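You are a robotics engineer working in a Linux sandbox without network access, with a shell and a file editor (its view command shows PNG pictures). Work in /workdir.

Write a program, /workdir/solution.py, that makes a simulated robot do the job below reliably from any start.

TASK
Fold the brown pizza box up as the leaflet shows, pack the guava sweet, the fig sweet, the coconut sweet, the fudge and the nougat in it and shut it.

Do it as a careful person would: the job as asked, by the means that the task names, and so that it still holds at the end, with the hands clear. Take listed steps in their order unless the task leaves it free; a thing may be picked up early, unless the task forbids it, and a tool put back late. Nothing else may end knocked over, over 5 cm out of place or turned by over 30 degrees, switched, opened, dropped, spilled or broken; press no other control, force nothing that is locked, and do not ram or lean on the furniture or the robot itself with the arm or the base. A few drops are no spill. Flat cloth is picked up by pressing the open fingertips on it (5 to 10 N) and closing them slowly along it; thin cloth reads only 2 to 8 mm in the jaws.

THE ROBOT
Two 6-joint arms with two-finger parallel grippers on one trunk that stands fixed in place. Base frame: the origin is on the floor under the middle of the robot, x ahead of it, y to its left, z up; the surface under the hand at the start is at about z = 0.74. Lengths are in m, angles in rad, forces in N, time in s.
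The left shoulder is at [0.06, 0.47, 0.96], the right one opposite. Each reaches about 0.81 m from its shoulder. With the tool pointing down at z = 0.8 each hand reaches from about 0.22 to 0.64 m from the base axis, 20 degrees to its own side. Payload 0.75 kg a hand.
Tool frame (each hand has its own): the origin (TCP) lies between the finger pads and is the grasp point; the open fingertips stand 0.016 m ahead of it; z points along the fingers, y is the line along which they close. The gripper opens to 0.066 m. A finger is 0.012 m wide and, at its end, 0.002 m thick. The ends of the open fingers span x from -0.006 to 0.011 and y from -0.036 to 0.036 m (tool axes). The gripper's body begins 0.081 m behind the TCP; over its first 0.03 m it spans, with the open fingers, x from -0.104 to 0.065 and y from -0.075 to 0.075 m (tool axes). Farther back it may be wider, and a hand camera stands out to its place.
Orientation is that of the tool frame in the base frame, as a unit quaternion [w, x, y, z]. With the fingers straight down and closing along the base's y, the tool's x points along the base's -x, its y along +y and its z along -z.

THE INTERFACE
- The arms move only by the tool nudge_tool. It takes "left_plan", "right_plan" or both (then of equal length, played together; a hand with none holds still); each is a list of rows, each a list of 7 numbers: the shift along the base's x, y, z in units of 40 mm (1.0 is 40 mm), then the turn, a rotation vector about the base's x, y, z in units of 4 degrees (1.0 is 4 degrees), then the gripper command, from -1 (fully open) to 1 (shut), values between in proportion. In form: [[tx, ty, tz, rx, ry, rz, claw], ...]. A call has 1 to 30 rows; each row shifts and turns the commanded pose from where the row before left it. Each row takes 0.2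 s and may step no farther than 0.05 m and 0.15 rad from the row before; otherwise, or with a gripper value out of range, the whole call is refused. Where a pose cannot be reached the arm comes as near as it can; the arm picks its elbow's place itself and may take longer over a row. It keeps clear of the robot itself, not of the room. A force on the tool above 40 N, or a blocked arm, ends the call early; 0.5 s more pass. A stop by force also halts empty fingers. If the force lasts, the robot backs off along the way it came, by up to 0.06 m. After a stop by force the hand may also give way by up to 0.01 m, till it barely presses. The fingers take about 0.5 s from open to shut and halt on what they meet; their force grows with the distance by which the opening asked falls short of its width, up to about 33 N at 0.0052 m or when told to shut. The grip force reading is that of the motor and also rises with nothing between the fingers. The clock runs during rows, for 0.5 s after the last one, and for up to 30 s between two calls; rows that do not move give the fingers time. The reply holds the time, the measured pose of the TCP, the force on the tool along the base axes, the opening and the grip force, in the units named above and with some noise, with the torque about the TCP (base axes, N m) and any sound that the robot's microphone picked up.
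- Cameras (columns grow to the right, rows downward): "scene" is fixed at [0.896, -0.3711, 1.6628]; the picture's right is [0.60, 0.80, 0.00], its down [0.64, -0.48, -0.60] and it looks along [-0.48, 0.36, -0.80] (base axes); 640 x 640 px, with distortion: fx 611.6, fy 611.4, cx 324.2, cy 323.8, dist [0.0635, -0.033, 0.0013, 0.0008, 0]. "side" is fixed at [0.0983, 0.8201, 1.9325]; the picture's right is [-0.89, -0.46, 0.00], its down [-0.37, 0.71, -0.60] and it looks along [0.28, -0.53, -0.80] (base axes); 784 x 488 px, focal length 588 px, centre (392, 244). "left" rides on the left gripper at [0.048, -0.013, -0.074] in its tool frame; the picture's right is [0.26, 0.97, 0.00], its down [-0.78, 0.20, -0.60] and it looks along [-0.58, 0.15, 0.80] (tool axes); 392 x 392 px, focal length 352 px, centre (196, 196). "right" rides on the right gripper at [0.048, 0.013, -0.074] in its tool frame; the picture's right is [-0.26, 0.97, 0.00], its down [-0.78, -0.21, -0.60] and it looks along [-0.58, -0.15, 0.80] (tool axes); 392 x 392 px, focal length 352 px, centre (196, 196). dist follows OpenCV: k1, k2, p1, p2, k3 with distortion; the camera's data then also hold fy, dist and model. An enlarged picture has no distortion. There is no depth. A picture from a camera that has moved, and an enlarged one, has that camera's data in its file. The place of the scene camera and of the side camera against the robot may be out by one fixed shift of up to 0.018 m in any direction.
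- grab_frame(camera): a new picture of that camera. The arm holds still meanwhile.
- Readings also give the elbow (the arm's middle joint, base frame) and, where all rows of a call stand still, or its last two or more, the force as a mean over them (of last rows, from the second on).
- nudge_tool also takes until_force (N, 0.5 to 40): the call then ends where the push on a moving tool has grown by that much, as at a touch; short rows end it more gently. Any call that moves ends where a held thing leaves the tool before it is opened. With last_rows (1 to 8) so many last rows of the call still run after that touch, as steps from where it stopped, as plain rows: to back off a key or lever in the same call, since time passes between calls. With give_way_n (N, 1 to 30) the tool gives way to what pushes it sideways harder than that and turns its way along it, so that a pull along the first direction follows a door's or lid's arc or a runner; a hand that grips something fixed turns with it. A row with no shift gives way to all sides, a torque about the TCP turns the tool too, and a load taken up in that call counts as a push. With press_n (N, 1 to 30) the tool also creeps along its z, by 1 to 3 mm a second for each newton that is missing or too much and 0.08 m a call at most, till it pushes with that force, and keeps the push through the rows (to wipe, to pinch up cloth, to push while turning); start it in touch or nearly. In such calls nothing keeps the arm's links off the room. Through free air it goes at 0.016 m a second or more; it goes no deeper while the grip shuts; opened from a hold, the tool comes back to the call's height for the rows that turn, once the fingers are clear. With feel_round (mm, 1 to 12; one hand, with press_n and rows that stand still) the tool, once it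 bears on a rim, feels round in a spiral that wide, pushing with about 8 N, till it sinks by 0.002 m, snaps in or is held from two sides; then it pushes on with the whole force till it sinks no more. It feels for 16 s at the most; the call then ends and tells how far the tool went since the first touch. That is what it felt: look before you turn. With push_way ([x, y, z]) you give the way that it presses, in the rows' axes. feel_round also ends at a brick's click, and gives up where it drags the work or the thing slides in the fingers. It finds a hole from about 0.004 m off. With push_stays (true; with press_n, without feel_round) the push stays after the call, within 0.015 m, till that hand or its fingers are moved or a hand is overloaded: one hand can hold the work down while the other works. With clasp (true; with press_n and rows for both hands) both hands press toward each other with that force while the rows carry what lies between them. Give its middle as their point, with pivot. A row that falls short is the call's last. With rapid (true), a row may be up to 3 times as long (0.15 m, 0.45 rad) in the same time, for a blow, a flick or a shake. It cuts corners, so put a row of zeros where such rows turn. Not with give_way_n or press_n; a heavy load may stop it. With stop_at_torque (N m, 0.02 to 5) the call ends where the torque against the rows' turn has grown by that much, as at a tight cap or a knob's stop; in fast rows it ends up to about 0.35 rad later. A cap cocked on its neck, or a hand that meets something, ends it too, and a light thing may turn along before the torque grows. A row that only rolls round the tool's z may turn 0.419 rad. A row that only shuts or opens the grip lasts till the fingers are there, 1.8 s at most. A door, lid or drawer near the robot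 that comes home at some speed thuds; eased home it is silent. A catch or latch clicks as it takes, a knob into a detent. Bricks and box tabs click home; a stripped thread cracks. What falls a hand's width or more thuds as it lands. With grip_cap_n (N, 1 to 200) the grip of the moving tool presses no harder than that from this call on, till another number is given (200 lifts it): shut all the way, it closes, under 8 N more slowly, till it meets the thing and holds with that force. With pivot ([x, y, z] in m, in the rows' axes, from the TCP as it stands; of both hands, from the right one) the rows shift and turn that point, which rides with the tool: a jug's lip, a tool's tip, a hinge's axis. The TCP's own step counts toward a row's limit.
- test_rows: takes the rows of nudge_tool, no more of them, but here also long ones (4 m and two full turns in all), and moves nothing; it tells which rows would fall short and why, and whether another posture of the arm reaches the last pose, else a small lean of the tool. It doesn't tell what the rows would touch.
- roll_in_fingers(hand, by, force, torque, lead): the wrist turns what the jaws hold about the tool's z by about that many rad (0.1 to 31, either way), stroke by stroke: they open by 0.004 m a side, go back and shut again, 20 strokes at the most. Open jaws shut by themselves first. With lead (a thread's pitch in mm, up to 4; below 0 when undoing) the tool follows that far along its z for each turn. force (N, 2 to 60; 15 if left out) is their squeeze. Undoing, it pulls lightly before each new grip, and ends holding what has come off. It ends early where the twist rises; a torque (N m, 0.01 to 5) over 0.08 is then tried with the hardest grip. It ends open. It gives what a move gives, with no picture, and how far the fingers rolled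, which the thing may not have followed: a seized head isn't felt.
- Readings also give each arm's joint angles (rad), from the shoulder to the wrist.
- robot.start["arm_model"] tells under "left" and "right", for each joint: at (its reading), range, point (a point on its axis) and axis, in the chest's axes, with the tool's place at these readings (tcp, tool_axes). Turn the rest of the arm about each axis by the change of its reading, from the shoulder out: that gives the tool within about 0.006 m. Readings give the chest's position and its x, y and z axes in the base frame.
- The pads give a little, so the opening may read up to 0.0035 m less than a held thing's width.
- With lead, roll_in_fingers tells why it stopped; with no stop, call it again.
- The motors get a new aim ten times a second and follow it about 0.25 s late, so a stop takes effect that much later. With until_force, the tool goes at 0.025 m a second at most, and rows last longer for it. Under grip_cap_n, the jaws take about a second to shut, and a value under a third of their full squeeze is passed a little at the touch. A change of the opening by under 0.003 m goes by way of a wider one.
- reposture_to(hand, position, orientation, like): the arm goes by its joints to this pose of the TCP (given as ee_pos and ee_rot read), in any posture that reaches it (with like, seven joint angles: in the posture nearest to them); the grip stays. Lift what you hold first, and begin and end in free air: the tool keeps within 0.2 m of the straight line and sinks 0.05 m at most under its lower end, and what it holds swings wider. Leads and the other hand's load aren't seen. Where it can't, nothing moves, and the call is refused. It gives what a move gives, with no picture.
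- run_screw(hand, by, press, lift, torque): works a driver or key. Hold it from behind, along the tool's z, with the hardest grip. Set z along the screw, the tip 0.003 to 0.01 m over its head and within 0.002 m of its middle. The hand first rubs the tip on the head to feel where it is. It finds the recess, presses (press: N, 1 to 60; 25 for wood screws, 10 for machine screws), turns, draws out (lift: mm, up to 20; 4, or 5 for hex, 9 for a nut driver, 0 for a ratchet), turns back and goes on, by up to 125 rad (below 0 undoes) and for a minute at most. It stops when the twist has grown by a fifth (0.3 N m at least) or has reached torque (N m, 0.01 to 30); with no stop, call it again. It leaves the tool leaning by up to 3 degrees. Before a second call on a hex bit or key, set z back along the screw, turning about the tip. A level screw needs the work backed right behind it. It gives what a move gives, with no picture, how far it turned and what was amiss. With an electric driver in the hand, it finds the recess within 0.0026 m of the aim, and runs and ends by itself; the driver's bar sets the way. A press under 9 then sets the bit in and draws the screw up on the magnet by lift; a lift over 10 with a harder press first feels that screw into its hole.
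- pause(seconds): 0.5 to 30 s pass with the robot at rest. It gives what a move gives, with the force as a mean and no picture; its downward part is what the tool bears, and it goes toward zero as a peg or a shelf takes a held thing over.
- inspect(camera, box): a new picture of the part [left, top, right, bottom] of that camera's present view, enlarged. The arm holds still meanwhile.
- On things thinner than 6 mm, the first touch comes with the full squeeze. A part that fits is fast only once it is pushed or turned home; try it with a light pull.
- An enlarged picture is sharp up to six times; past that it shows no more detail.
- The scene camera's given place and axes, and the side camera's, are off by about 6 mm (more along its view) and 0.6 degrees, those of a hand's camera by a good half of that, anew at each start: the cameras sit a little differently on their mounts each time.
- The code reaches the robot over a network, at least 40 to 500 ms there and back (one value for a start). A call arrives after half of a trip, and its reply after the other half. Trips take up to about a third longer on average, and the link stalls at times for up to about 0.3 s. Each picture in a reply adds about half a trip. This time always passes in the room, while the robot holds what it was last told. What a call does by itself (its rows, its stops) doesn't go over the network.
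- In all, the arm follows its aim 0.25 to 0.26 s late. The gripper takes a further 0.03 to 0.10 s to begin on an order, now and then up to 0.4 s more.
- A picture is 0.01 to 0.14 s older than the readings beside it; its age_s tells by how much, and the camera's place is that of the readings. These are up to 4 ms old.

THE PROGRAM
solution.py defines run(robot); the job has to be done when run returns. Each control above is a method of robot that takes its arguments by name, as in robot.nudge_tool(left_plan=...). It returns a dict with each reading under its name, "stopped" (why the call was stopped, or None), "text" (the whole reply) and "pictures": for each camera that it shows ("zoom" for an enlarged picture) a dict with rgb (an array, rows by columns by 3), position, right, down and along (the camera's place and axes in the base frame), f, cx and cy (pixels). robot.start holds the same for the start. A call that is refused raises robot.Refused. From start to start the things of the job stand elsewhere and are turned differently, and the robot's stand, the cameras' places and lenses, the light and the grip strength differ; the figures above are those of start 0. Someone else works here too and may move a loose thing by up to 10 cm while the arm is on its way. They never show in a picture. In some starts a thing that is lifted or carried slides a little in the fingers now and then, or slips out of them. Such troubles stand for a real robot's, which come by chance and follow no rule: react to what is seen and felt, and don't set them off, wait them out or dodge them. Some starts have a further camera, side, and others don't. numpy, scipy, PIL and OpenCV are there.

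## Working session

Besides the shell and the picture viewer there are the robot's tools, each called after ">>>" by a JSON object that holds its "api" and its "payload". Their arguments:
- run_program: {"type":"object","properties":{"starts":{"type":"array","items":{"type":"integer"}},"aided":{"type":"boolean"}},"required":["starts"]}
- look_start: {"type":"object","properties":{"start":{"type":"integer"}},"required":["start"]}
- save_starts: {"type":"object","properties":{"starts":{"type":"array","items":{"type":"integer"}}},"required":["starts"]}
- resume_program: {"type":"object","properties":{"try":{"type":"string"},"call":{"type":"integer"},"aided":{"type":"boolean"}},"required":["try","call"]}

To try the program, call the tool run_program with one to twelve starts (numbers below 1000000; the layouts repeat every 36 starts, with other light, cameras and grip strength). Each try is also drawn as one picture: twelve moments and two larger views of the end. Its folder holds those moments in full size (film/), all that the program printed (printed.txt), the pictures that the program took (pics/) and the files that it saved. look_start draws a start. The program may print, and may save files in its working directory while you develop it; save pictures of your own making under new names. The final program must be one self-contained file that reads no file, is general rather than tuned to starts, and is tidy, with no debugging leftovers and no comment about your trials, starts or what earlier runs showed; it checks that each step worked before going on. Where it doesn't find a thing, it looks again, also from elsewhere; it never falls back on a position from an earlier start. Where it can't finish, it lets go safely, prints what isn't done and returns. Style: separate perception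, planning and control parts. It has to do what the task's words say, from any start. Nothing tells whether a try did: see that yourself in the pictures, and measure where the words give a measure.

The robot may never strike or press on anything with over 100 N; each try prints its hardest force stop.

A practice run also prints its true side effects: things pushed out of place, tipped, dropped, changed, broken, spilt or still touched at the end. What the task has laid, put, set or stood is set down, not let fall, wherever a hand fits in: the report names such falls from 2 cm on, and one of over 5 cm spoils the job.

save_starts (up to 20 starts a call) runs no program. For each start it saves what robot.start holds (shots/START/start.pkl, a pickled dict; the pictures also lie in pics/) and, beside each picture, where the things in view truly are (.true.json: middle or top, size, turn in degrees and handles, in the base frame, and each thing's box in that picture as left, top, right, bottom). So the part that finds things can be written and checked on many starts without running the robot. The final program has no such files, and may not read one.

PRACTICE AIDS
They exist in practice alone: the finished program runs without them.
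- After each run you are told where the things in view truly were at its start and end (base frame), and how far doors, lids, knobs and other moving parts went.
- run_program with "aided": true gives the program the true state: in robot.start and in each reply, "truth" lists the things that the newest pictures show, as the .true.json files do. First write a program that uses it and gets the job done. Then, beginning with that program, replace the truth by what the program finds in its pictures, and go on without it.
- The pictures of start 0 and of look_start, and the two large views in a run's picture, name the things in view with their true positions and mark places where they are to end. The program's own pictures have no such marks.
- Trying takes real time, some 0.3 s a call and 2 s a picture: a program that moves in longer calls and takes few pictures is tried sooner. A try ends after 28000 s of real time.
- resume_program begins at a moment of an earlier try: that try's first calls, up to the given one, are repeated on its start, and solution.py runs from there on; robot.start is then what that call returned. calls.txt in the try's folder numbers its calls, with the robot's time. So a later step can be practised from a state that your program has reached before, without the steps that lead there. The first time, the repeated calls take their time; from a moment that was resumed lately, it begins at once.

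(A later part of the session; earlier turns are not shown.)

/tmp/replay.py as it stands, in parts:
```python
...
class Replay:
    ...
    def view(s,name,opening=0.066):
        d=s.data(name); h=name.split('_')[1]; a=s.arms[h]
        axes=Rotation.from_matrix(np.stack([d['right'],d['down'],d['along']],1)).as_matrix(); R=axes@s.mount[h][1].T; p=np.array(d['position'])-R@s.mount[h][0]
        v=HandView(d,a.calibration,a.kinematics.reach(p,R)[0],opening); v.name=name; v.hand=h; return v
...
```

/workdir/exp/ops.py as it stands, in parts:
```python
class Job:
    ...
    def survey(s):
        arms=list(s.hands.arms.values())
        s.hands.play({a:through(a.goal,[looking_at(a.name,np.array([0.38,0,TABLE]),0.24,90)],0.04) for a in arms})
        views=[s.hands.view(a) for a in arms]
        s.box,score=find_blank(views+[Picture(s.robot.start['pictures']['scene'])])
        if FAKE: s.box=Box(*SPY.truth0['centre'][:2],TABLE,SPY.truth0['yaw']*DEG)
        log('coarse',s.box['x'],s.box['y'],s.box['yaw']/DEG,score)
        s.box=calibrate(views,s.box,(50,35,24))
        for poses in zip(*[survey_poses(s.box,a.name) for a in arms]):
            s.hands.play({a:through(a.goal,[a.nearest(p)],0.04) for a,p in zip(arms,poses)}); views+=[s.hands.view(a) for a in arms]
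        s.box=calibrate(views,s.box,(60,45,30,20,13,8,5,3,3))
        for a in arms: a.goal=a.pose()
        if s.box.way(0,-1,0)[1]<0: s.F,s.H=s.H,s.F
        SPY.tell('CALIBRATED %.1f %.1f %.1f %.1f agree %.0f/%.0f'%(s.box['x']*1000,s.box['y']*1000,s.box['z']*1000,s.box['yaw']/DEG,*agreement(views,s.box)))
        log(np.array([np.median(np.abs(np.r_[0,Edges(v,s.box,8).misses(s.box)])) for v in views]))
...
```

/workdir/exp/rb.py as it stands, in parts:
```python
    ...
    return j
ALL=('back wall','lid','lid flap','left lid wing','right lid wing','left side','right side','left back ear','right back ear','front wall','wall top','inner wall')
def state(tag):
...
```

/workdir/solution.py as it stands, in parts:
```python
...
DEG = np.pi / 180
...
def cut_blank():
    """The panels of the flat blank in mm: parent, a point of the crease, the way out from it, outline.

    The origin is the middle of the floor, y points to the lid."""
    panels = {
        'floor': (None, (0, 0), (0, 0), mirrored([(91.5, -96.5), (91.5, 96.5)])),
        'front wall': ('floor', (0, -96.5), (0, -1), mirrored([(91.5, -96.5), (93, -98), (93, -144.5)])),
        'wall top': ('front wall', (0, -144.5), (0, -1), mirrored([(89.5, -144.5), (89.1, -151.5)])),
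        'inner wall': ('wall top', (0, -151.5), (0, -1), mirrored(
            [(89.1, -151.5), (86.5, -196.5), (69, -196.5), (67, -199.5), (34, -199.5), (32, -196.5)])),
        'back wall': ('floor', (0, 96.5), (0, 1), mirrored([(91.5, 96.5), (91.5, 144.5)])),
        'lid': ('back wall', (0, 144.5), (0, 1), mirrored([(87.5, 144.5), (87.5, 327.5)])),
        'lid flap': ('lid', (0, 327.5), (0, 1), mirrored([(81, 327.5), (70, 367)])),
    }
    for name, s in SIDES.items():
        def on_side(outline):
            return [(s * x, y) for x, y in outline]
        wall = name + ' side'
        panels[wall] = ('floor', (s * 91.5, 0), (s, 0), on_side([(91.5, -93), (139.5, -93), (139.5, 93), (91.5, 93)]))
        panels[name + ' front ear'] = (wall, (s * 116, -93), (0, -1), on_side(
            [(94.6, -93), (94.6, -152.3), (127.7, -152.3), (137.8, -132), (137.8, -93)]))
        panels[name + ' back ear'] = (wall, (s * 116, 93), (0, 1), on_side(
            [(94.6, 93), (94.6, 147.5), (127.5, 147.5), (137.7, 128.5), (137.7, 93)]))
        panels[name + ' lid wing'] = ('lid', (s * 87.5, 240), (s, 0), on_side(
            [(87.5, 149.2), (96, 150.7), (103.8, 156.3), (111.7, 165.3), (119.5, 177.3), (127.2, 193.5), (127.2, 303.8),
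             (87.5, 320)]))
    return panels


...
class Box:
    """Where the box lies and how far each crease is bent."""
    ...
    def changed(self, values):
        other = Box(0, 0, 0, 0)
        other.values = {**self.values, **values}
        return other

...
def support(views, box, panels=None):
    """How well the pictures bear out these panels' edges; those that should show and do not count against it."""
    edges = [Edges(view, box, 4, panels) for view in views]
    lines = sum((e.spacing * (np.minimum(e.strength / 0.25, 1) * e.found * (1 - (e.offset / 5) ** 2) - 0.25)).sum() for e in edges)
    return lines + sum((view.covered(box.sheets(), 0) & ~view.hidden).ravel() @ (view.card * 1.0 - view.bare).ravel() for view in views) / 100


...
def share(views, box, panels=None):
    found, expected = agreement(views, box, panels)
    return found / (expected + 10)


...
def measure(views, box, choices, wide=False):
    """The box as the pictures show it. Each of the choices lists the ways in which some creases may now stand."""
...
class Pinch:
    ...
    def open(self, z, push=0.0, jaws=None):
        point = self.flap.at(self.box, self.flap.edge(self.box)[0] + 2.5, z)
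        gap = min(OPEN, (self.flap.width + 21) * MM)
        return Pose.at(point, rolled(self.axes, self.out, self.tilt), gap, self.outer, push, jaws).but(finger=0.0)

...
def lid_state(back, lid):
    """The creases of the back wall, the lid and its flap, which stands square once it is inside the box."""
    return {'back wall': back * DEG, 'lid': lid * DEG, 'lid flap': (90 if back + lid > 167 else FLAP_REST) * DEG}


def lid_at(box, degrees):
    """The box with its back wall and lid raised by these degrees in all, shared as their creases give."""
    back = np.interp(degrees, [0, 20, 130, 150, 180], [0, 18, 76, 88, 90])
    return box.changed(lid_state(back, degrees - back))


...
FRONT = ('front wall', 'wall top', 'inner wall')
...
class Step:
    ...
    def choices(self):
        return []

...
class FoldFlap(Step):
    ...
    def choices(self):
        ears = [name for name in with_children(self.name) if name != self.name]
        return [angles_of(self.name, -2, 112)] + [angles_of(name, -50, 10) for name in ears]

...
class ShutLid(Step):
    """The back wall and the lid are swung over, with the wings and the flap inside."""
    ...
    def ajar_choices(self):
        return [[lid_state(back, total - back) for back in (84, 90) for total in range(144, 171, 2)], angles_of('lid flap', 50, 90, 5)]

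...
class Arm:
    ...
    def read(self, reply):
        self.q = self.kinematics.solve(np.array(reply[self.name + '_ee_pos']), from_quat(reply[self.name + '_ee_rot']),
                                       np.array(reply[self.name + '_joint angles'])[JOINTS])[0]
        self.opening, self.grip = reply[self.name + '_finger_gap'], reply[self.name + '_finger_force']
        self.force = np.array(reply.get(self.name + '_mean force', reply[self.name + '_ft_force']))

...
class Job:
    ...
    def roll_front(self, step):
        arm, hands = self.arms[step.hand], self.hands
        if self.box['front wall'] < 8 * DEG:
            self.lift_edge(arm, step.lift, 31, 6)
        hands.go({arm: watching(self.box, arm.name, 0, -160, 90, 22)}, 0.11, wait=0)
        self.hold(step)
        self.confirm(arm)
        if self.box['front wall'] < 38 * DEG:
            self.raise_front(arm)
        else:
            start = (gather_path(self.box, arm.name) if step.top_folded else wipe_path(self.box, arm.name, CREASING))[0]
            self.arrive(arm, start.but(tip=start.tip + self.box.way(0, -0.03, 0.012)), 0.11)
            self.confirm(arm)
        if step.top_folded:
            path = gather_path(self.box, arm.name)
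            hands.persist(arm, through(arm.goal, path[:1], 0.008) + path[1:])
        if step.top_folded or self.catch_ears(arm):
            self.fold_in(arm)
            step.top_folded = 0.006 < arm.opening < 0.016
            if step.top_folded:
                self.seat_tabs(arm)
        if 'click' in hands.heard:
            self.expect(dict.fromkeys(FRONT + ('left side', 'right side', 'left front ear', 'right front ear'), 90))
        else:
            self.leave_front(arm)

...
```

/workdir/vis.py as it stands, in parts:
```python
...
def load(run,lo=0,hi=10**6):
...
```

```bash
cd /workdir; cp solution.py /tmp/solution_069.py; rm -rf /tmp/src_069; cp -r src /tmp/src_069; cat > /tmp/r63c.py <<'EOF'
import sys
exec(open('/tmp/replay.py').read())
run=sys.argv[1]; R=Replay(run); C=pickle.load(open(f'/tmp/cal_{run}.pkl','rb'))
for h,a in R.arms.items(): a.calibration.values=C['cal'][h]
box=Box(0,0,0,0).changed(C['box']).changed(dict(x=0.372,y=0.02,yaw=180*DEG))
box=box.changed({n:90*DEG for n in FRONT+('left side','right side','left front ear','right front ear')}).changed({n:86*DEG for n in('left back ear','right back ear')})
box=box.changed({'left lid wing':101*DEG,'right lid wing':101*DEG,'lid flap':58*DEG})
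def show(tag,b,vs,names=('back wall','lid','lid flap')): print(run,tag,'%.1f %.1f %.1f'%(b['x']*1000,b['y']*1000,b['yaw']/DEG),{n:round(b[n]/DEG) for n in names},'sh %.2f'%share(vs,b),flush=True)
def measured(vs,box,ch):
    b=measure(vs,box,ch)
    if share(vs,b)<0.55: b=max(b,measure(vs,box,ch,wide=True),key=lambda e:support(vs,e))
    return b
ns=[int(a) for a in sys.argv[2:]]; pair=lambda n:[R.view(f'{n}_left'),R.view(f'{n+1}_right')]
vs=pair(ns[0]); box=measure(vs,box,[],wide=True); st=ShutLid(box)
vs=pair(ns[1]); box=measured(vs,box.changed(lid_state(50,28)),st.choices()); show('upright',box,vs)
vs=[R.view(f'{ns[2]}_left')]; b=measure(vs,lid_at(box,156),st.ajar_choices()); show('ajar',b,vs)
if len(ns)>3: vs=pair(ns[3]); b=measured(vs,lid_at(b,180),st.choices()); show('after',b,vs)
EOF
export OMP_NUM_THREADS=1 OPENBLAS_NUM_THREADS=1; (timeout 35 python3 /tmp/r63c.py 063_start183 516 544 556 565; timeout 25 python3 /tmp/r63c.py 063_start197 482 505 517 524) > /tmp/o1.txt 2>&1 & (timeout 30 python3 /tmp/r63c.py 063_start187 558 580 590 598; timeout 30 python3 /tmp/r63c.py 063_start193 484 503 513 523) 2>&1; wait; cat /tmp/o1.txt
```

```text
063_start187 upright 374.5 17.9 180.2 {'back wall': 50, 'lid': 20, 'lid flap': 58} sh 0.43
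063_start187 ajar 372.3 17.2 180.0 {'back wall': 90, 'lid': 65, 'lid flap': 60} sh 0.65
063_start187 after 372.0 24.8 179.7 {'back wall': 90, 'lid': 79, 'lid flap': 90} sh 0.56
063_start193 upright 343.3 34.1 180.8 {'back wall': 41, 'lid': 30, 'lid flap': 58} sh 0.55
063_start193 ajar 342.8 33.7 180.7 {'back wall': 90, 'lid': 65, 'lid flap': 55} sh 0.60
063_start193 after 342.7 32.1 180.7 {'back wall': 88, 'lid': 80, 'lid flap': 90} sh 0.56
063_start183 upright 358.4 29.5 180.5 {'back wall': 51, 'lid': 16, 'lid flap': 58} sh 0.62
063_start183 ajar 355.1 28.9 181.3 {'back wall': 90, 'lid': 60, 'lid flap': 58} sh 0.62
063_start183 after 356.4 34.3 181.1 {'back wall': 90, 'lid': 78, 'lid flap': 90} sh 0.50
063_start197 upright 375.3 11.1 181.0 {'back wall': 54, 'lid': 15, 'lid flap': 58} sh 0.58
063_start197 ajar 373.8 11.7 181.2 {'back wall': 91, 'lid': 63, 'lid flap': 60} sh 0.66
063_start197 after 376.0 18.8 180.2 {'back wall': 58, 'lid': 39, 'lid flap': 58} sh 0.62
```

>>> {"api": "run_program", "payload": {"starts": [203,204,206,208,209,210,219,223,229,230,232,237], "aided": false}}

```text
start 203: the program ran to its end; ended at 1015 s after 509 calls; force stops 2, the hardest at 44 N; side effects: none; picture: runs/069_start203/film.png
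truly, at the start (base frame, m): brown pizza box middle [0.427, 0.081, 0.741], turned -169.0 degrees; guava sweet middle [0.284, 0.311, 0.753], turned -78.0 degrees; brown pizza box inside top [0.428, 0.079, 0.743], turned -169.0 degrees; fig sweet middle [0.653, 0.212, 0.754], turned -99.0 degrees; coconut sweet middle [0.311, 0.414, 0.751], turned -177.0 degrees; fudge middle [0.563, -0.376, 0.752], turned 180.0 degrees; nougat middle [0.395, -0.463, 0.752], turned -33.0 degrees; brown pizza box right back ear middle [0.336, -0.059, 0.741], turned to 0.0 degrees (shut 90.0, open 0.0); brown pizza box inner wall middle [0.395, 0.253, 0.741], turned to 0.0 degrees (shut 90.0, open 0.0); brown pizza box wall top middle [0.4, 0.227, 0.741], turned to -0.0 degrees (shut 90.0, open 0.0); brown pizza box right lid wing middle [0.368, -0.174, 0.741], turned to 0.0 degrees (shut 90.0, open 0.0); brown pizza box left front ear middle [0.518, 0.223, 0.741], turned to -0.0 degrees (shut 90.0, open 0.0); brown pizza box front wall middle [0.405, 0.2, 0.741], turned to -0.0 degrees (shut 90.0, open 0.0); brown pizza box back wall middle [0.45, -0.038, 0.741], turned to -0.0 degrees (shut 90.0, open 0.0); brown pizza box lid middle [0.471, -0.151, 0.741], turned to 0.0 degrees (shut 90.0, open 0.0); brown pizza box right side middle [0.314, 0.06, 0.741], turned to 0.0 degrees (shut 90.0, open 0.0)
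truly, at the end (base frame, m): brown pizza box middle [0.372, 0.026, 0.741], turned 180.0 degrees; guava sweet middle [0.336, 0.071, 0.756], turned -2.0 degrees; brown pizza box inside top [0.372, 0.024, 0.743], turned 180.0 degrees; fig sweet middle [0.415, 0.066, 0.757], turned -1.0 degrees; coconut sweet middle [0.37, 0.023, 0.754], turned 178.0 degrees; fudge middle [0.417, -0.029, 0.755], turned 179.0 degrees; nougat middle [0.331, -0.03, 0.755], turned -1.0 degrees; brown pizza box wall top middle [0.372, 0.119, 0.79], turned to 89.4 degrees (shut 90.0, open 0.0); brown pizza box right front ear middle [0.31, 0.119, 0.766], turned to 89.6 degrees (shut 90.0, open 0.0); brown pizza box front wall middle [0.372, 0.122, 0.766], turned to 89.4 degrees (shut 90.0, open 0.0); brown pizza box inner wall middle [0.372, 0.115, 0.766], turned to 89.7 degrees (shut 90.0, open 0.0); brown pizza box lid flap middle [0.372, 0.111, 0.764], turned to 86.6 degrees (shut 90.0, open 0.0); brown pizza box left front ear middle [0.435, 0.119, 0.766], turned to 89.6 degrees (shut 90.0, open 0.0); brown pizza box back wall middle [0.372, -0.072, 0.766], turned to 88.4 degrees (shut 90.0, open 0.0); brown pizza box right back ear middle [0.307, -0.068, 0.766], turned to 89.9 degrees (shut 90.0, open 0.0); brown pizza box left back ear middle [0.437, -0.068, 0.766], turned to 89.5 degrees (shut 90.0, open 0.0)
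truly, parts that move: brown pizza box right back ear turns from 90 (shut) to 0 (open) degrees: 0 at the start, -50.7 to 165.4 on the way, 89.9 at the end; brown pizza box inner wall turns from 90 (shut) to 0 (open) degrees: 0 at the start, 0 to 108.5 on the way, 89.7 at the end; brown pizza box wall top turns from 90 (shut) to 0 (open) degrees: -0 at the start, -0 to 97.7 on the way, 89.4 at the end; brown pizza box right lid wing turns from 90 (shut) to 0 (open) degrees: 0 at the start, 0 to 172 on the way, 99.8 at the end; brown pizza box left front ear turns from 90 (shut) to 0 (open) degrees: -0 at the start, -53.7 to 163.8 on the way, 89.6 at the end; brown pizza box front wall turns from 90 (shut) to 0 (open) degrees: -0 at the start, -0.2 to 90.7 on the way, 89.4 at the end; brown pizza box back wall turns from 90 (shut) to 0 (open) degrees: -0 at the start, -0.2 to 90.5 on the way, 88.4 at the end; brown pizza box lid turns from 90 (shut) to 0 (open) degrees: 0 at the start, -1.2 to 93.3 on the way, 93.3 at the end

start 204: the program ran to its end; ended at 980 s after 441 calls; force stops 3, the hardest at 40 N; side effects: none; picture: runs/069_start204/film.png
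truly, at the start (base frame, m): brown pizza box middle [0.428, 0.067, 0.741], turned 156.0 degrees; guava sweet middle [0.348, 0.291, 0.753], turned -148.0 degrees; brown pizza box inside top [0.427, 0.066, 0.743], turned 156.0 degrees; fig sweet middle [0.638, 0.283, 0.754], turned -86.0 degrees; coconut sweet middle [0.518, 0.377, 0.751], turned -144.0 degrees; fudge middle [0.313, -0.415, 0.752], turned -51.0 degrees; nougat middle [0.514, -0.437, 0.752], turned 17.0 degrees; brown pizza box inner wall middle [0.498, 0.228, 0.741], turned to 0.0 degrees (shut 90.0, open 0.0); brown pizza box back wall middle [0.379, -0.043, 0.741], turned to -0.0 degrees (shut 90.0, open 0.0); brown pizza box lid middle [0.333, -0.149, 0.741], turned to 0.0 degrees (shut 90.0, open 0.0); brown pizza box wall top middle [0.488, 0.203, 0.741], turned to -0.0 degrees (shut 90.0, open 0.0); brown pizza box right front ear middle [0.371, 0.226, 0.741], turned to -0.0 degrees (shut 90.0, open 0.0); brown pizza box front wall middle [0.477, 0.178, 0.741], turned to -0.0 degrees (shut 90.0, open 0.0); brown pizza box right back ear middle [0.274, 0.004, 0.741], turned to 0.0 degrees (shut 90.0, open 0.0); brown pizza box right lid wing middle [0.235, -0.11, 0.741], turned to 0.0 degrees (shut 90.0, open 0.0); brown pizza box left lid wing middle [0.429, -0.195, 0.741], turned to 0.0 degrees (shut 90.0, open 0.0)
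truly, at the end (base frame, m): brown pizza box middle [0.361, 0.023, 0.741], turned -179.0 degrees; guava sweet middle [0.321, 0.063, 0.756], turned -179.0 degrees; fig sweet middle [0.4, 0.066, 0.757], turned 1.0 degrees; coconut sweet middle [0.362, 0.018, 0.754], turned -180.0 degrees; fudge middle [0.403, -0.032, 0.755], turned 1.0 degrees; nougat middle [0.313, -0.033, 0.755], turned 2.0 degrees; brown pizza box wall top middle [0.359, 0.116, 0.79], turned to 88.8 degrees (shut 90.0, open 0.0); brown pizza box front wall middle [0.359, 0.12, 0.766], turned to 89.4 degrees (shut 90.0, open 0.0); brown pizza box right front ear middle [0.297, 0.115, 0.765], turned to 89.6 degrees (shut 90.0, open 0.0); brown pizza box inner wall middle [0.359, 0.113, 0.766], turned to 90.3 degrees (shut 90.0, open 0.0); brown pizza box lid flap middle [0.359, 0.108, 0.763], turned to 85.2 degrees (shut 90.0, open 0.0); brown pizza box left front ear middle [0.421, 0.117, 0.766], turned to 89.6 degrees (shut 90.0, open 0.0); brown pizza box back wall middle [0.362, -0.075, 0.766], turned to 87.6 degrees (shut 90.0, open 0.0); brown pizza box right back ear middle [0.298, -0.072, 0.765], turned to 89.4 degrees (shut 90.0, open 0.0); brown pizza box left back ear middle [0.427, -0.069, 0.766], turned to 89.5 degrees (shut 90.0, open 0.0); brown pizza box lid middle [0.361, 0.016, 0.786], turned to 94.5 degrees (shut 90.0, open 0.0)
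truly, parts that move: brown pizza box inner wall turns from 90 (shut) to 0 (open) degrees: 0 at the start, 0 to 109.9 on the way, 90.3 at the end; brown pizza box back wall turns from 90 (shut) to 0 (open) degrees: -0 at the start, -0.6 to 90.5 on the way, 87.6 at the end; brown pizza box lid turns from 90 (shut) to 0 (open) degrees: 0 at the start, -1.5 to 94.5 on the way, 94.5 at the end; brown pizza box wall top turns from 90 (shut) to 0 (open) degrees: -0 at the start, -0 to 98.4 on the way, 88.8 at the end; brown pizza box right front ear turns from 90 (shut) to 0 (open) degrees: -0 at the start, -54.7 to 166.3 on the way, 89.6 at the end; brown pizza box front wall turns from 90 (shut) to 0 (open) degrees: -0 at the start, -0.3 to 90.6 on the way, 89.4 at the end; brown pizza box right back ear turns from 90 (shut) to 0 (open) degrees: 0 at the start, -54.7 to 161.8 on the way, 89.4 at the end; brown pizza box right lid wing turns from 90 (shut) to 0 (open) degrees: 0 at the start, 0 to 166.1 on the way, 96.4 at the end

start 206: the program ran to its end; ended at 1420 s after 635 calls; force stops 3, the hardest at 40 N; side effects: none; picture: runs/069_start206/film.png
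truly, at the start (base frame, m): brown pizza box middle [0.435, 0.028, 0.741], turned 169.0 degrees; guava sweet middle [0.329, 0.396, 0.753], turned 40.0 degrees; brown pizza box inside top [0.434, 0.027, 0.743], turned 169.0 degrees; fig sweet middle [0.691, 0.249, 0.754], turned 162.0 degrees; coconut sweet middle [0.371, 0.28, 0.751], turned 99.0 degrees; fudge middle [0.329, -0.446, 0.752], turned 63.0 degrees; nougat middle [0.631, -0.4, 0.752], turned -139.0 degrees; brown pizza box right front ear middle [0.346, 0.171, 0.741], turned to -0.0 degrees (shut 90.0, open 0.0); brown pizza box wall top middle [0.464, 0.174, 0.741], turned to -0.0 degrees (shut 90.0, open 0.0); brown pizza box inner wall middle [0.47, 0.2, 0.741], turned to 0.0 degrees (shut 90.0, open 0.0); brown pizza box front wall middle [0.459, 0.147, 0.741], turned to -0.0 degrees (shut 90.0, open 0.0); brown pizza box right lid wing middle [0.283, -0.185, 0.741], turned to 0.0 degrees (shut 90.0, open 0.0); brown pizza box right side middle [0.321, 0.051, 0.741], turned to 0.0 degrees (shut 90.0, open 0.0); brown pizza box right back ear middle [0.298, -0.066, 0.741], turned to 0.0 degrees (shut 90.0, open 0.0); brown pizza box lid middle [0.388, -0.203, 0.741], turned to 0.0 degrees (shut 90.0, open 0.0); brown pizza box back wall middle [0.411, -0.09, 0.741], turned to -0.0 degrees (shut 90.0, open 0.0)
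truly, at the end (base frame, m): brown pizza box middle [0.371, 0.009, 0.741], turned -180.0 degrees; guava sweet middle [0.332, 0.052, 0.756], turned 0.0 degrees; fig sweet middle [0.412, 0.051, 0.757], turned -179.0 degrees; coconut sweet middle [0.375, 0.004, 0.754], turned -180.0 degrees; fudge middle [0.41, -0.046, 0.755], turned 0.0 degrees; nougat middle [0.331, -0.045, 0.755], turned -180.0 degrees; brown pizza box wall top middle [0.37, 0.103, 0.79], turned to 88.1 degrees (shut 90.0, open 0.0); brown pizza box right front ear middle [0.308, 0.102, 0.766], turned to 89.6 degrees (shut 90.0, open 0.0); brown pizza box front wall middle [0.37, 0.106, 0.766], turned to 89.4 degrees (shut 90.0, open 0.0); brown pizza box inner wall middle [0.37, 0.099, 0.766], turned to 91.0 degrees (shut 90.0, open 0.0); brown pizza box lid flap middle [0.37, 0.094, 0.763], turned to 85.2 degrees (shut 90.0, open 0.0); brown pizza box right back ear middle [0.307, -0.085, 0.765], turned to 89.4 degrees (shut 90.0, open 0.0); brown pizza box back wall middle [0.372, -0.089, 0.766], turned to 87.6 degrees (shut 90.0, open 0.0); brown pizza box left front ear middle [0.433, 0.103, 0.766], turned to 89.6 degrees (shut 90.0, open 0.0); brown pizza box left back ear middle [0.436, -0.084, 0.766], turned to 89.5 degrees (shut 90.0, open 0.0); brown pizza box lid middle [0.371, 0.002, 0.786], turned to 94.5 degrees (shut 90.0, open 0.0)
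truly, parts that move: brown pizza box right front ear turns from 90 (shut) to 0 (open) degrees: -0 at the start, -46.1 to 162.3 on the way, 89.6 at the end; brown pizza box wall top turns from 90 (shut) to 0 (open) degrees: -0 at the start, -0.1 to 97.3 on the way, 88.1 at the end; brown pizza box inner wall turns from 90 (shut) to 0 (open) degrees: 0 at the start, -0.1 to 110.1 on the way, 91 at the end; brown pizza box front wall turns from 90 (shut) to 0 (open) degrees: -0 at the start, -0.3 to 90.7 on the way, 89.4 at the end; brown pizza box right lid wing turns from 90 (shut) to 0 (open) degrees: 0 at the start, 0 to 169.8 on the way, 98.8 at the end; brown pizza box right side turns from 90 (shut) to 0 (open) degrees: 0 at the start, 0 to 151.1 on the way, 89.9 at the end; brown pizza box right back ear turns from 90 (shut) to 0 (open) degrees: 0 at the start, -46.1 to 162 on the way, 89.4 at the end; brown pizza box lid turns from 90 (shut) to 0 (open) degrees: 0 at the start, -0.2 to 94.5 on the way, 94.5 at the end

start 208: the program ran to its end; ended at 1190 s after 480 calls; force stops 1, the hardest at 45 N; side effects: none; picture: runs/069_start208/film.png
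truly, at the start (base frame, m): brown pizza box middle [0.397, 0.042, 0.741], turned 165.0 degrees; guava sweet middle [0.334, 0.343, 0.753], turned -104.0 degrees; brown pizza box inside top [0.396, 0.041, 0.743], turned 165.0 degrees; fig sweet middle [0.345, 0.428, 0.754], turned 158.0 degrees; coconut sweet middle [0.58, 0.304, 0.751], turned 132.0 degrees; fudge middle [0.624, -0.162, 0.752], turned 62.0 degrees; nougat middle [0.438, -0.323, 0.752], turned -34.0 degrees; brown pizza box back wall middle [0.365, -0.074, 0.741], turned to -0.0 degrees (shut 90.0, open 0.0); brown pizza box right back ear middle [0.254, -0.043, 0.741], turned to 0.0 degrees (shut 90.0, open 0.0); brown pizza box lid middle [0.334, -0.186, 0.741], turned to 0.0 degrees (shut 90.0, open 0.0); brown pizza box left back ear middle [0.476, -0.104, 0.741], turned to 0.0 degrees (shut 90.0, open 0.0); brown pizza box right lid wing middle [0.231, -0.161, 0.741], turned to 0.0 degrees (shut 90.0, open 0.0); brown pizza box right side middle [0.285, 0.073, 0.741], turned to 0.0 degrees (shut 90.0, open 0.0); brown pizza box left lid wing middle [0.436, -0.217, 0.741], turned to 0.0 degrees (shut 90.0, open 0.0); brown pizza box left side middle [0.508, 0.012, 0.741], turned to 0.0 degrees (shut 90.0, open 0.0); brown pizza box right front ear middle [0.317, 0.191, 0.741], turned to -0.0 degrees (shut 90.0, open 0.0)
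truly, at the end (base frame, m): brown pizza box middle [0.359, 0.026, 0.741], turned -179.0 degrees; guava sweet middle [0.318, 0.066, 0.756], turned 1.0 degrees; brown pizza box inside top [0.36, 0.024, 0.743], turned -179.0 degrees; fig sweet middle [0.399, 0.068, 0.757], turned -179.0 degrees; coconut sweet middle [0.359, 0.019, 0.754], turned -179.0 degrees; fudge middle [0.402, -0.03, 0.755], turned 1.0 degrees; nougat middle [0.318, -0.032, 0.755], turned 1.0 degrees; brown pizza box wall top middle [0.358, 0.119, 0.79], turned to 89.7 degrees (shut 90.0, open 0.0); brown pizza box front wall middle [0.358, 0.123, 0.766], turned to 89.4 degrees (shut 90.0, open 0.0); brown pizza box right front ear middle [0.296, 0.118, 0.765], turned to 89.6 degrees (shut 90.0, open 0.0); brown pizza box inner wall middle [0.358, 0.116, 0.766], turned to 89.5 degrees (shut 90.0, open 0.0); brown pizza box lid flap middle [0.358, 0.111, 0.763], turned to 85.6 degrees (shut 90.0, open 0.0); brown pizza box left front ear middle [0.42, 0.12, 0.766], turned to 89.6 degrees (shut 90.0, open 0.0); brown pizza box back wall middle [0.361, -0.072, 0.766], turned to 87.9 degrees (shut 90.0, open 0.0); brown pizza box right back ear middle [0.297, -0.069, 0.765], turned to 89.5 degrees (shut 90.0, open 0.0); brown pizza box left back ear middle [0.426, -0.066, 0.766], turned to 89.5 degrees (shut 90.0, open 0.0)
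truly, parts that move: brown pizza box back wall turns from 90 (shut) to 0 (open) degrees: -0 at the start, -0.3 to 90.5 on the way, 87.9 at the end; brown pizza box right back ear turns from 90 (shut) to 0 (open) degrees: 0 at the start, -62.9 to 163.3 on the way, 89.5 at the end; brown pizza box lid turns from 90 (shut) to 0 (open) degrees: 0 at the start, -1.3 to 94.2 on the way, 94.2 at the end; brown pizza box left back ear turns from 90 (shut) to 0 (open) degrees: 0 at the start, -76.4 to 163.6 on the way, 89.5 at the end; brown pizza box right lid wing turns from 90 (shut) to 0 (open) degrees: 0 at the start, 0 to 172 on the way, 101.5 at the end; brown pizza box right side turns from 90 (shut) to 0 (open) degrees: 0 at the start, 0 to 156 on the way, 91.4 at the end; brown pizza box left lid wing turns from 90 (shut) to 0 (open) degrees: 0 at the start, 0 to 172 on the way, 101.3 at the end; brown pizza box left side turns from 90 (shut) to 0 (open) degrees: 0 at the start, 0 to 160 on the way, 89.5 at the end

start 209: the program ran to its end; ended at 521 s after 254 calls; force stops 0; side effects: none; picture: runs/069_start209/film.png
truly, at the start (base frame, m): brown pizza box middle [0.364, 0.017, 0.741], turned 174.0 degrees; guava sweet middle [0.215, 0.201, 0.753], turned 159.0 degrees; brown pizza box inside top [0.363, 0.015, 0.743], turned 174.0 degrees; fig sweet middle [0.331, 0.358, 0.754], turned -143.0 degrees; coconut sweet middle [0.417, 0.28, 0.751], turned 22.0 degrees; fudge middle [0.42, -0.453, 0.752], turned -155.0 degrees; nougat middle [0.323, -0.451, 0.752], turned 59.0 degrees; brown pizza box front wall middle [0.377, 0.137, 0.741], turned to -0.0 degrees (shut 90.0, open 0.0); brown pizza box wall top middle [0.38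, 0.164, 0.741], turned to -0.0 degrees (shut 90.0, open 0.0); brown pizza box right front ear middle [0.263, 0.151, 0.741], turned to -0.0 degrees (shut 90.0, open 0.0); brown pizza box inner wall middle [0.383, 0.191, 0.741], turned to 0.0 degrees (shut 90.0, open 0.0); brown pizza box right side middle [0.249, 0.03, 0.741], turned to 0.0 degrees (shut 90.0, open 0.0); brown pizza box back wall middle [0.35, -0.103, 0.741], turned to -0.0 degrees (shut 90.0, open 0.0); brown pizza box left front ear middle [0.492, 0.125, 0.741], turned to -0.0 degrees (shut 90.0, open 0.0); brown pizza box lid middle [0.337, -0.218, 0.741], turned to 0.0 degrees (shut 90.0, open 0.0); brown pizza box right back ear middle [0.235, -0.09, 0.741], turned to 0.0 degrees (shut 90.0, open 0.0)
truly, at the end (base frame, m): brown pizza box middle [0.353, 0.076, 0.742], turned 179.0 degrees; guava sweet middle [0.42, 0.42, 0.753], turned 180.0 degrees; brown pizza box inside top [0.353, 0.074, 0.743], turned 179.0 degrees; fig sweet middle [0.36, 0.509, 0.754], turned -179.0 degrees; coconut sweet middle [0.476, 0.511, 0.751], turned 1.0 degrees; fudge middle [0.42, -0.453, 0.752], turned -155.0 degrees; nougat middle [0.323, -0.451, 0.752], turned 59.0 degrees; brown pizza box lid flap middle [0.344, -0.271, 0.742], turned to 0.6 degrees (shut 90.0, open 0.0); brown pizza box inner wall middle [0.357, 0.251, 0.742], turned to -0.0 degrees (shut 90.0, open 0.0); brown pizza box wall top middle [0.357, 0.224, 0.742], turned to 0.5 degrees (shut 90.0, open 0.0); brown pizza box right front ear middle [0.249, 0.199, 0.763], turned to -19.7 degrees (shut 90.0, open 0.0); brown pizza box front wall middle [0.356, 0.197, 0.741], turned to 0.0 degrees (shut 90.0, open 0.0); brown pizza box left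 front ear middle [0.423, 0.168, 0.771], turned to 89.8 degrees (shut 90.0, open 0.0); brown pizza box lid middle [0.347, -0.16, 0.741], turned to 0.0 degrees (shut 90.0, open 0.0); brown pizza box right lid wing middle [0.241, -0.161, 0.742], turned to 0.5 degrees (shut 90.0, open 0.0); brown pizza box left lid wing middle [0.453, -0.166, 0.742], turned to 0.4 degrees (shut 90.0, open 0.0)
truly, parts that move: brown pizza box front wall turns from 90 (shut) to 0 (open) degrees: -0 at the start, -0.1 to 0.2 on the way, 0 at the end; brown pizza box wall top turns from 90 (shut) to 0 (open) degrees: -0 at the start, -0 to 0.5 on the way, 0.5 at the end; brown pizza box right front ear turns from 90 (shut) to 0 (open) degrees: -0 at the start, -43.3 to -0 on the way, -19.7 at the end; brown pizza box inner wall turns from 90 (shut) to 0 (open) degrees: 0 at the start, 0 to 0 on the way, -0 at the end; brown pizza box right side turns from 90 (shut) to 0 (open) degrees: 0 at the start, 0 to 150.4 on the way, 76.8 at the end; brown pizza box back wall turns from 90 (shut) to 0 (open) degrees: -0 at the start, -0.1 to 0.3 on the way, -0 at the end; brown pizza box left front ear turns from 90 (shut) to 0 (open) degrees: -0 at the start, -69 to 165.2 on the way, 89.8 at the end; brown pizza box lid turns from 90 (shut) to 0 (open) degrees: 0 at the start, -0.3 to 0.1 on the way, 0 at the end
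Stopped: the right front ear did not stay in place
Not done: fold the box
Not done: click the tabs of the front wall home
Not done: pack the guava sweet
Not done: pack the fig sweet
Not done: pack the coconut sweet
Not done: pack the fudge
Not done: pack the nougat
Not done: shut the box

start 210: the program ran to its end; ended at 1090 s after 515 calls; force stops 0; side effects: none; picture: runs/069_start210/film.png
truly, at the start (base frame, m): brown pizza box middle [0.34, 0.019, 0.741], turned -178.0 degrees; guava sweet middle [0.309, 0.355, 0.753], turned -172.0 degrees; brown pizza box inside top [0.34, 0.017, 0.743], turned -178.0 degrees; fig sweet middle [0.333, 0.448, 0.754], turned -75.0 degrees; coconut sweet middle [0.545, 0.314, 0.751], turned -12.0 degrees; fudge middle [0.355, -0.457, 0.752], turned -75.0 degrees; nougat middle [0.451, -0.381, 0.752], turned -135.0 degrees; brown pizza box inner wall middle [0.335, 0.194, 0.741], turned to 0.0 degrees (shut 90.0, open 0.0); brown pizza box wall top middle [0.336, 0.167, 0.741], turned to -0.0 degrees (shut 90.0, open 0.0); brown pizza box front wall middle [0.337, 0.14, 0.741], turned to -0.0 degrees (shut 90.0, open 0.0); brown pizza box back wall middle [0.343, -0.102, 0.741], turned to -0.0 degrees (shut 90.0, open 0.0); brown pizza box left front ear middle [0.452, 0.144, 0.741], turned to -0.0 degrees (shut 90.0, open 0.0); brown pizza box left back ear middle [0.459, -0.098, 0.741], turned to 0.0 degrees (shut 90.0, open 0.0); brown pizza box right back ear middle [0.228, -0.104, 0.741], turned to 0.0 degrees (shut 90.0, open 0.0); brown pizza box right front ear middle [0.221, 0.138, 0.741], turned to -0.0 degrees (shut 90.0, open 0.0); brown pizza box lid middle [0.346, -0.217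, 0.741], turned to 0.0 degrees (shut 90.0, open 0.0)
truly, at the end (base frame, m): brown pizza box middle [0.362, 0.025, 0.741], turned -179.0 degrees; guava sweet middle [0.323, 0.065, 0.756], turned -180.0 degrees; brown pizza box inside top [0.362, 0.023, 0.743], turned -179.0 degrees; fig sweet middle [0.404, 0.068, 0.757], turned 0.0 degrees; coconut sweet middle [0.365, 0.02, 0.754], turned 0.0 degrees; fudge middle [0.406, -0.03, 0.755], turned 0.0 degrees; nougat middle [0.326, -0.032, 0.755], turned -179.0 degrees; brown pizza box wall top middle [0.361, 0.118, 0.79], turned to 89.1 degrees (shut 90.0, open 0.0); brown pizza box front wall middle [0.361, 0.122, 0.766], turned to 89.4 degrees (shut 90.0, open 0.0); brown pizza box right front ear middle [0.298, 0.117, 0.766], turned to 89.6 degrees (shut 90.0, open 0.0); brown pizza box inner wall middle [0.361, 0.114, 0.766], turned to 90.1 degrees (shut 90.0, open 0.0); brown pizza box lid flap middle [0.361, 0.11, 0.763], turned to 85.5 degrees (shut 90.0, open 0.0); brown pizza box left front ear middle [0.423, 0.119, 0.766], turned to 89.6 degrees (shut 90.0, open 0.0); brown pizza box back wall middle [0.363, -0.073, 0.766], turned to 87.8 degrees (shut 90.0, open 0.0); brown pizza box right back ear middle [0.299, -0.07, 0.766], turned to 89.4 degrees (shut 90.0, open 0.0); brown pizza box left back ear middle [0.428, -0.068, 0.766], turned to 89.8 degrees (shut 90.0, open 0.0)
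truly, parts that move: brown pizza box inner wall turns from 90 (shut) to 0 (open) degrees: 0 at the start, 0 to 109.3 on the way, 90.1 at the end; brown pizza box wall top turns from 90 (shut) to 0 (open) degrees: -0 at the start, -0 to 98 on the way, 89.1 at the end; brown pizza box front wall turns from 90 (shut) to 0 (open) degrees: -0 at the start, -0.2 to 90.6 on the way, 89.4 at the end; brown pizza box back wall turns from 90 (shut) to 0 (open) degrees: -0 at the start, -0.4 to 90.5 on the way, 87.8 at the end; brown pizza box left front ear turns from 90 (shut) to 0 (open) degrees: -0 at the start, -36.3 to 164.6 on the way, 89.6 at the end; brown pizza box left back ear turns from 90 (shut) to 0 (open) degrees: 0 at the start, -36.3 to 160.6 on the way, 89.8 at the end; brown pizza box right back ear turns from 90 (shut) to 0 (open) degrees: 0 at the start, -40.7 to 160.3 on the way, 89.4 at the end; brown pizza box right front ear turns from 90 (shut) to 0 (open) degrees: -0 at the start, -40.8 to 161.5 on the way, 89.6 at the end

start 219: the program ran to its end; ended at 366 s after 166 calls; force stops 0; side effects: none; picture: runs/069_start219/film.png
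truly, at the start (base frame, m): brown pizza box middle [0.384, 0.113, 0.741], turned 171.0 degrees; guava sweet middle [0.276, 0.352, 0.753], turned 37.0 degrees; brown pizza box inside top [0.384, 0.112, 0.743], turned 171.0 degrees; fig sweet middle [0.672, 0.319, 0.754], turned 17.0 degrees; coconut sweet middle [0.448, 0.437, 0.751], turned 39.0 degrees; fudge middle [0.573, -0.375, 0.752], turned 50.0 degrees; nougat middle [0.531, -0.097, 0.752], turned -95.0 degrees; brown pizza box inner wall middle [0.411, 0.286, 0.741], turned to 0.0 degrees (shut 90.0, open 0.0); brown pizza box wall top middle [0.407, 0.26, 0.741], turned to -0.0 degrees (shut 90.0, open 0.0); brown pizza box front wall middle [0.403, 0.233, 0.741], turned to -0.0 degrees (shut 90.0, open 0.0); brown pizza box right back ear middle [0.251, 0.012, 0.741], turned to 0.0 degrees (shut 90.0, open 0.0); brown pizza box right front ear middle [0.289, 0.252, 0.741], turned to -0.0 degrees (shut 90.0, open 0.0); brown pizza box right lid wing middle [0.243, -0.107, 0.741], turned to 0.0 degrees (shut 90.0, open 0.0); brown pizza box back wall middle [0.365, -0.006, 0.741], turned to -0.0 degrees (shut 90.0, open 0.0); brown pizza box lid middle [0.348, -0.12, 0.741], turned to 0.0 degrees (shut 90.0, open 0.0); brown pizza box left front ear middle [0.517, 0.217, 0.741], turned to -0.0 degrees (shut 90.0, open 0.0)
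truly, at the end (base frame, m): brown pizza box middle [0.369, 0.051, 0.741], turned -176.0 degrees; guava sweet middle [0.276, 0.352, 0.753], turned 37.0 degrees; brown pizza box inside top [0.369, 0.049, 0.743], turned -176.0 degrees; fig sweet middle [0.672, 0.319, 0.754], turned 17.0 degrees; coconut sweet middle [0.448, 0.437, 0.751], turned 39.0 degrees; fudge middle [0.573, -0.375, 0.752], turned 50.0 degrees; nougat middle [0.415, -0.453, 0.752], turned -125.0 degrees; brown pizza box lid flap middle [0.391, -0.295, 0.742], turned to 0.3 degrees (shut 90.0, open 0.0); brown pizza box inner wall middle [0.357, 0.226, 0.742], turned to -0.0 degrees (shut 90.0, open 0.0); brown pizza box wall top middle [0.359, 0.199, 0.742], turned to -0.0 degrees (shut 90.0, open 0.0); brown pizza box right lid wing middle [0.279, -0.195, 0.742], turned to 0.1 degrees (shut 90.0, open 0.0); brown pizza box lid middle [0.384, -0.185, 0.742], turned to -0.0 degrees (shut 90.0, open 0.0); brown pizza box front wall middle [0.361, 0.172, 0.742], turned to 0.3 degrees (shut 90.0, open 0.0); brown pizza box right front ear middle [0.245, 0.166, 0.742], turned to 0.2 degrees (shut 90.0, open 0.0); brown pizza box left front ear middle [0.475, 0.181, 0.748], turned to 0.0 degrees (shut 90.0, open 0.0); brown pizza box left lid wing middle [0.49, -0.181, 0.742], turned to 0.2 degrees (shut 90.0, open 0.0)
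truly, parts that move: brown pizza box inner wall turns from 90 (shut) to 0 (open) degrees: 0 at the start, 0 to 0 on the way, -0 at the end; brown pizza box wall top turns from 90 (shut) to 0 (open) degrees: -0 at the start, -0 to -0 on the way, -0 at the end; brown pizza box front wall turns from 90 (shut) to 0 (open) degrees: -0 at the start, -0 to 0.5 on the way, 0.3 at the end; brown pizza box right back ear turns from 90 (shut) to 0 (open) degrees: 0 at the start, 0 to 0.1 on the way, 0.1 at the end; brown pizza box right front ear turns from 90 (shut) to 0 (open) degrees: -0 at the start, -0 to 0.2 on the way, 0.2 at the end; brown pizza box right lid wing turns from 90 (shut) to 0 (open) degrees: 0 at the start, 0 to 0.2 on the way, 0.1 at the end; brown pizza box back wall turns from 90 (shut) to 0 (open) degrees: -0 at the start, -0 to 0.1 on the way, 0.1 at the end; brown pizza box lid turns from 90 (shut) to 0 (open) degrees: 0 at the start, -0.1 to 0 on the way, -0 at the end
Stopped: the left side did not stay in place
Not done: fold the box
Not done: click the tabs of the front wall home
Not done: pack the guava sweet
Not done: pack the fig sweet
Not done: pack the coconut sweet
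Not done: pack the fudge
Not done: pack the nougat
Not done: shut the box

start 223: the program ran to its end; ended at 1114 s after 505 calls; force stops 1, the hardest at 46 N; side effects: none; picture: runs/069_start223/film.png
truly, at the start (base frame, m): brown pizza box middle [0.327, 0.07, 0.741], turned 161.0 degrees; guava sweet middle [0.4, 0.424, 0.753], turned 102.0 degrees; brown pizza box inside top [0.327, 0.068, 0.743], turned 161.0 degrees; fig sweet middle [0.477, 0.448, 0.754], turned 151.0 degrees; coconut sweet middle [0.64, 0.288, 0.751], turned -139.0 degrees; fudge middle [0.456, -0.3, 0.752], turned -110.0 degrees; nougat middle [0.333, -0.394, 0.752], turned 5.0 degrees; brown pizza box back wall middle [0.288, -0.044, 0.741], turned to -0.0 degrees (shut 90.0, open 0.0); brown pizza box left back ear middle [0.397, -0.082, 0.741], turned to 0.0 degrees (shut 90.0, open 0.0); brown pizza box left side middle [0.437, 0.032, 0.741], turned to 0.0 degrees (shut 90.0, open 0.0); brown pizza box lid middle [0.25, -0.153, 0.741], turned to 0.0 degrees (shut 90.0, open 0.0); brown pizza box left lid wing middle [0.349, -0.191, 0.741], turned to 0.0 degrees (shut 90.0, open 0.0); brown pizza box right back ear middle [0.179, -0.006, 0.741], turned to 0.0 degrees (shut 90.0, open 0.0); brown pizza box inner wall middle [0.385, 0.235, 0.741], turned to 0.0 degrees (shut 90.0, open 0.0); brown pizza box right side middle [0.218, 0.108, 0.741], turned to 0.0 degrees (shut 90.0, open 0.0); brown pizza box wall top middle [0.376, 0.21, 0.741], turned to -0.0 degrees (shut 90.0, open 0.0)
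truly, at the end (base frame, m): brown pizza box middle [0.358, 0.026, 0.741], turned -180.0 degrees; guava sweet middle [0.318, 0.069, 0.756], turned -179.0 degrees; brown pizza box inside top [0.358, 0.025, 0.743], turned -180.0 degrees; fig sweet middle [0.4, 0.068, 0.757], turned -180.0 degrees; coconut sweet middle [0.362, 0.019, 0.754], turned 179.0 degrees; fudge middle [0.406, -0.029, 0.755], turned 180.0 degrees; nougat middle [0.32, -0.029, 0.755], turned 0.0 degrees; brown pizza box wall top middle [0.358, 0.12, 0.79], turned to 90.1 degrees (shut 90.0, open 0.0); brown pizza box front wall middle [0.358, 0.123, 0.766], turned to 89.4 degrees (shut 90.0, open 0.0); brown pizza box right front ear middle [0.295, 0.12, 0.766], turned to 89.6 degrees (shut 90.0, open 0.0); brown pizza box inner wall middle [0.358, 0.116, 0.766], turned to 89.1 degrees (shut 90.0, open 0.0); brown pizza box lid flap middle [0.358, 0.112, 0.763], turned to 85.2 degrees (shut 90.0, open 0.0); brown pizza box left front ear middle [0.42, 0.12, 0.766], turned to 89.6 degrees (shut 90.0, open 0.0); brown pizza box back wall middle [0.358, -0.071, 0.766], turned to 87.6 degrees (shut 90.0, open 0.0); brown pizza box right back ear middle [0.294, -0.067, 0.766], turned to 89.4 degrees (shut 90.0, open 0.0); brown pizza box left back ear middle [0.423, -0.067, 0.766], turned to 89.4 degrees (shut 90.0, open 0.0)
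truly, parts that move: brown pizza box back wall turns from 90 (shut) to 0 (open) degrees: -0 at the start, -0.4 to 90.5 on the way, 87.6 at the end; brown pizza box left back ear turns from 90 (shut) to 0 (open) degrees: 0 at the start, -34.1 to 163.6 on the way, 89.4 at the end; brown pizza box left side turns from 90 (shut) to 0 (open) degrees: 0 at the start, 0 to 148.3 on the way, 89.6 at the end; brown pizza box lid turns from 90 (shut) to 0 (open) degrees: 0 at the start, -0.1 to 94.5 on the way, 94.5 at the end; brown pizza box left lid wing turns from 90 (shut) to 0 (open) degrees: 0 at the start, 0 to 172 on the way, 100.9 at the end; brown pizza box right back ear turns from 90 (shut) to 0 (open) degrees: 0 at the start, -32 to 161.2 on the way, 89.4 at the end; brown pizza box inner wall turns from 90 (shut) to 0 (open) degrees: 0 at the start, 0 to 110.2 on the way, 89.1 at the end; brown pizza box right side turns from 90 (shut) to 0 (open) degrees: 0 at the start, 0 to 147.6 on the way, 89.6 at the end

start 229: the program ran to its end; ended at 1173 s after 492 calls; force stops 0; side effects: none; picture: runs/069_start229/film.png
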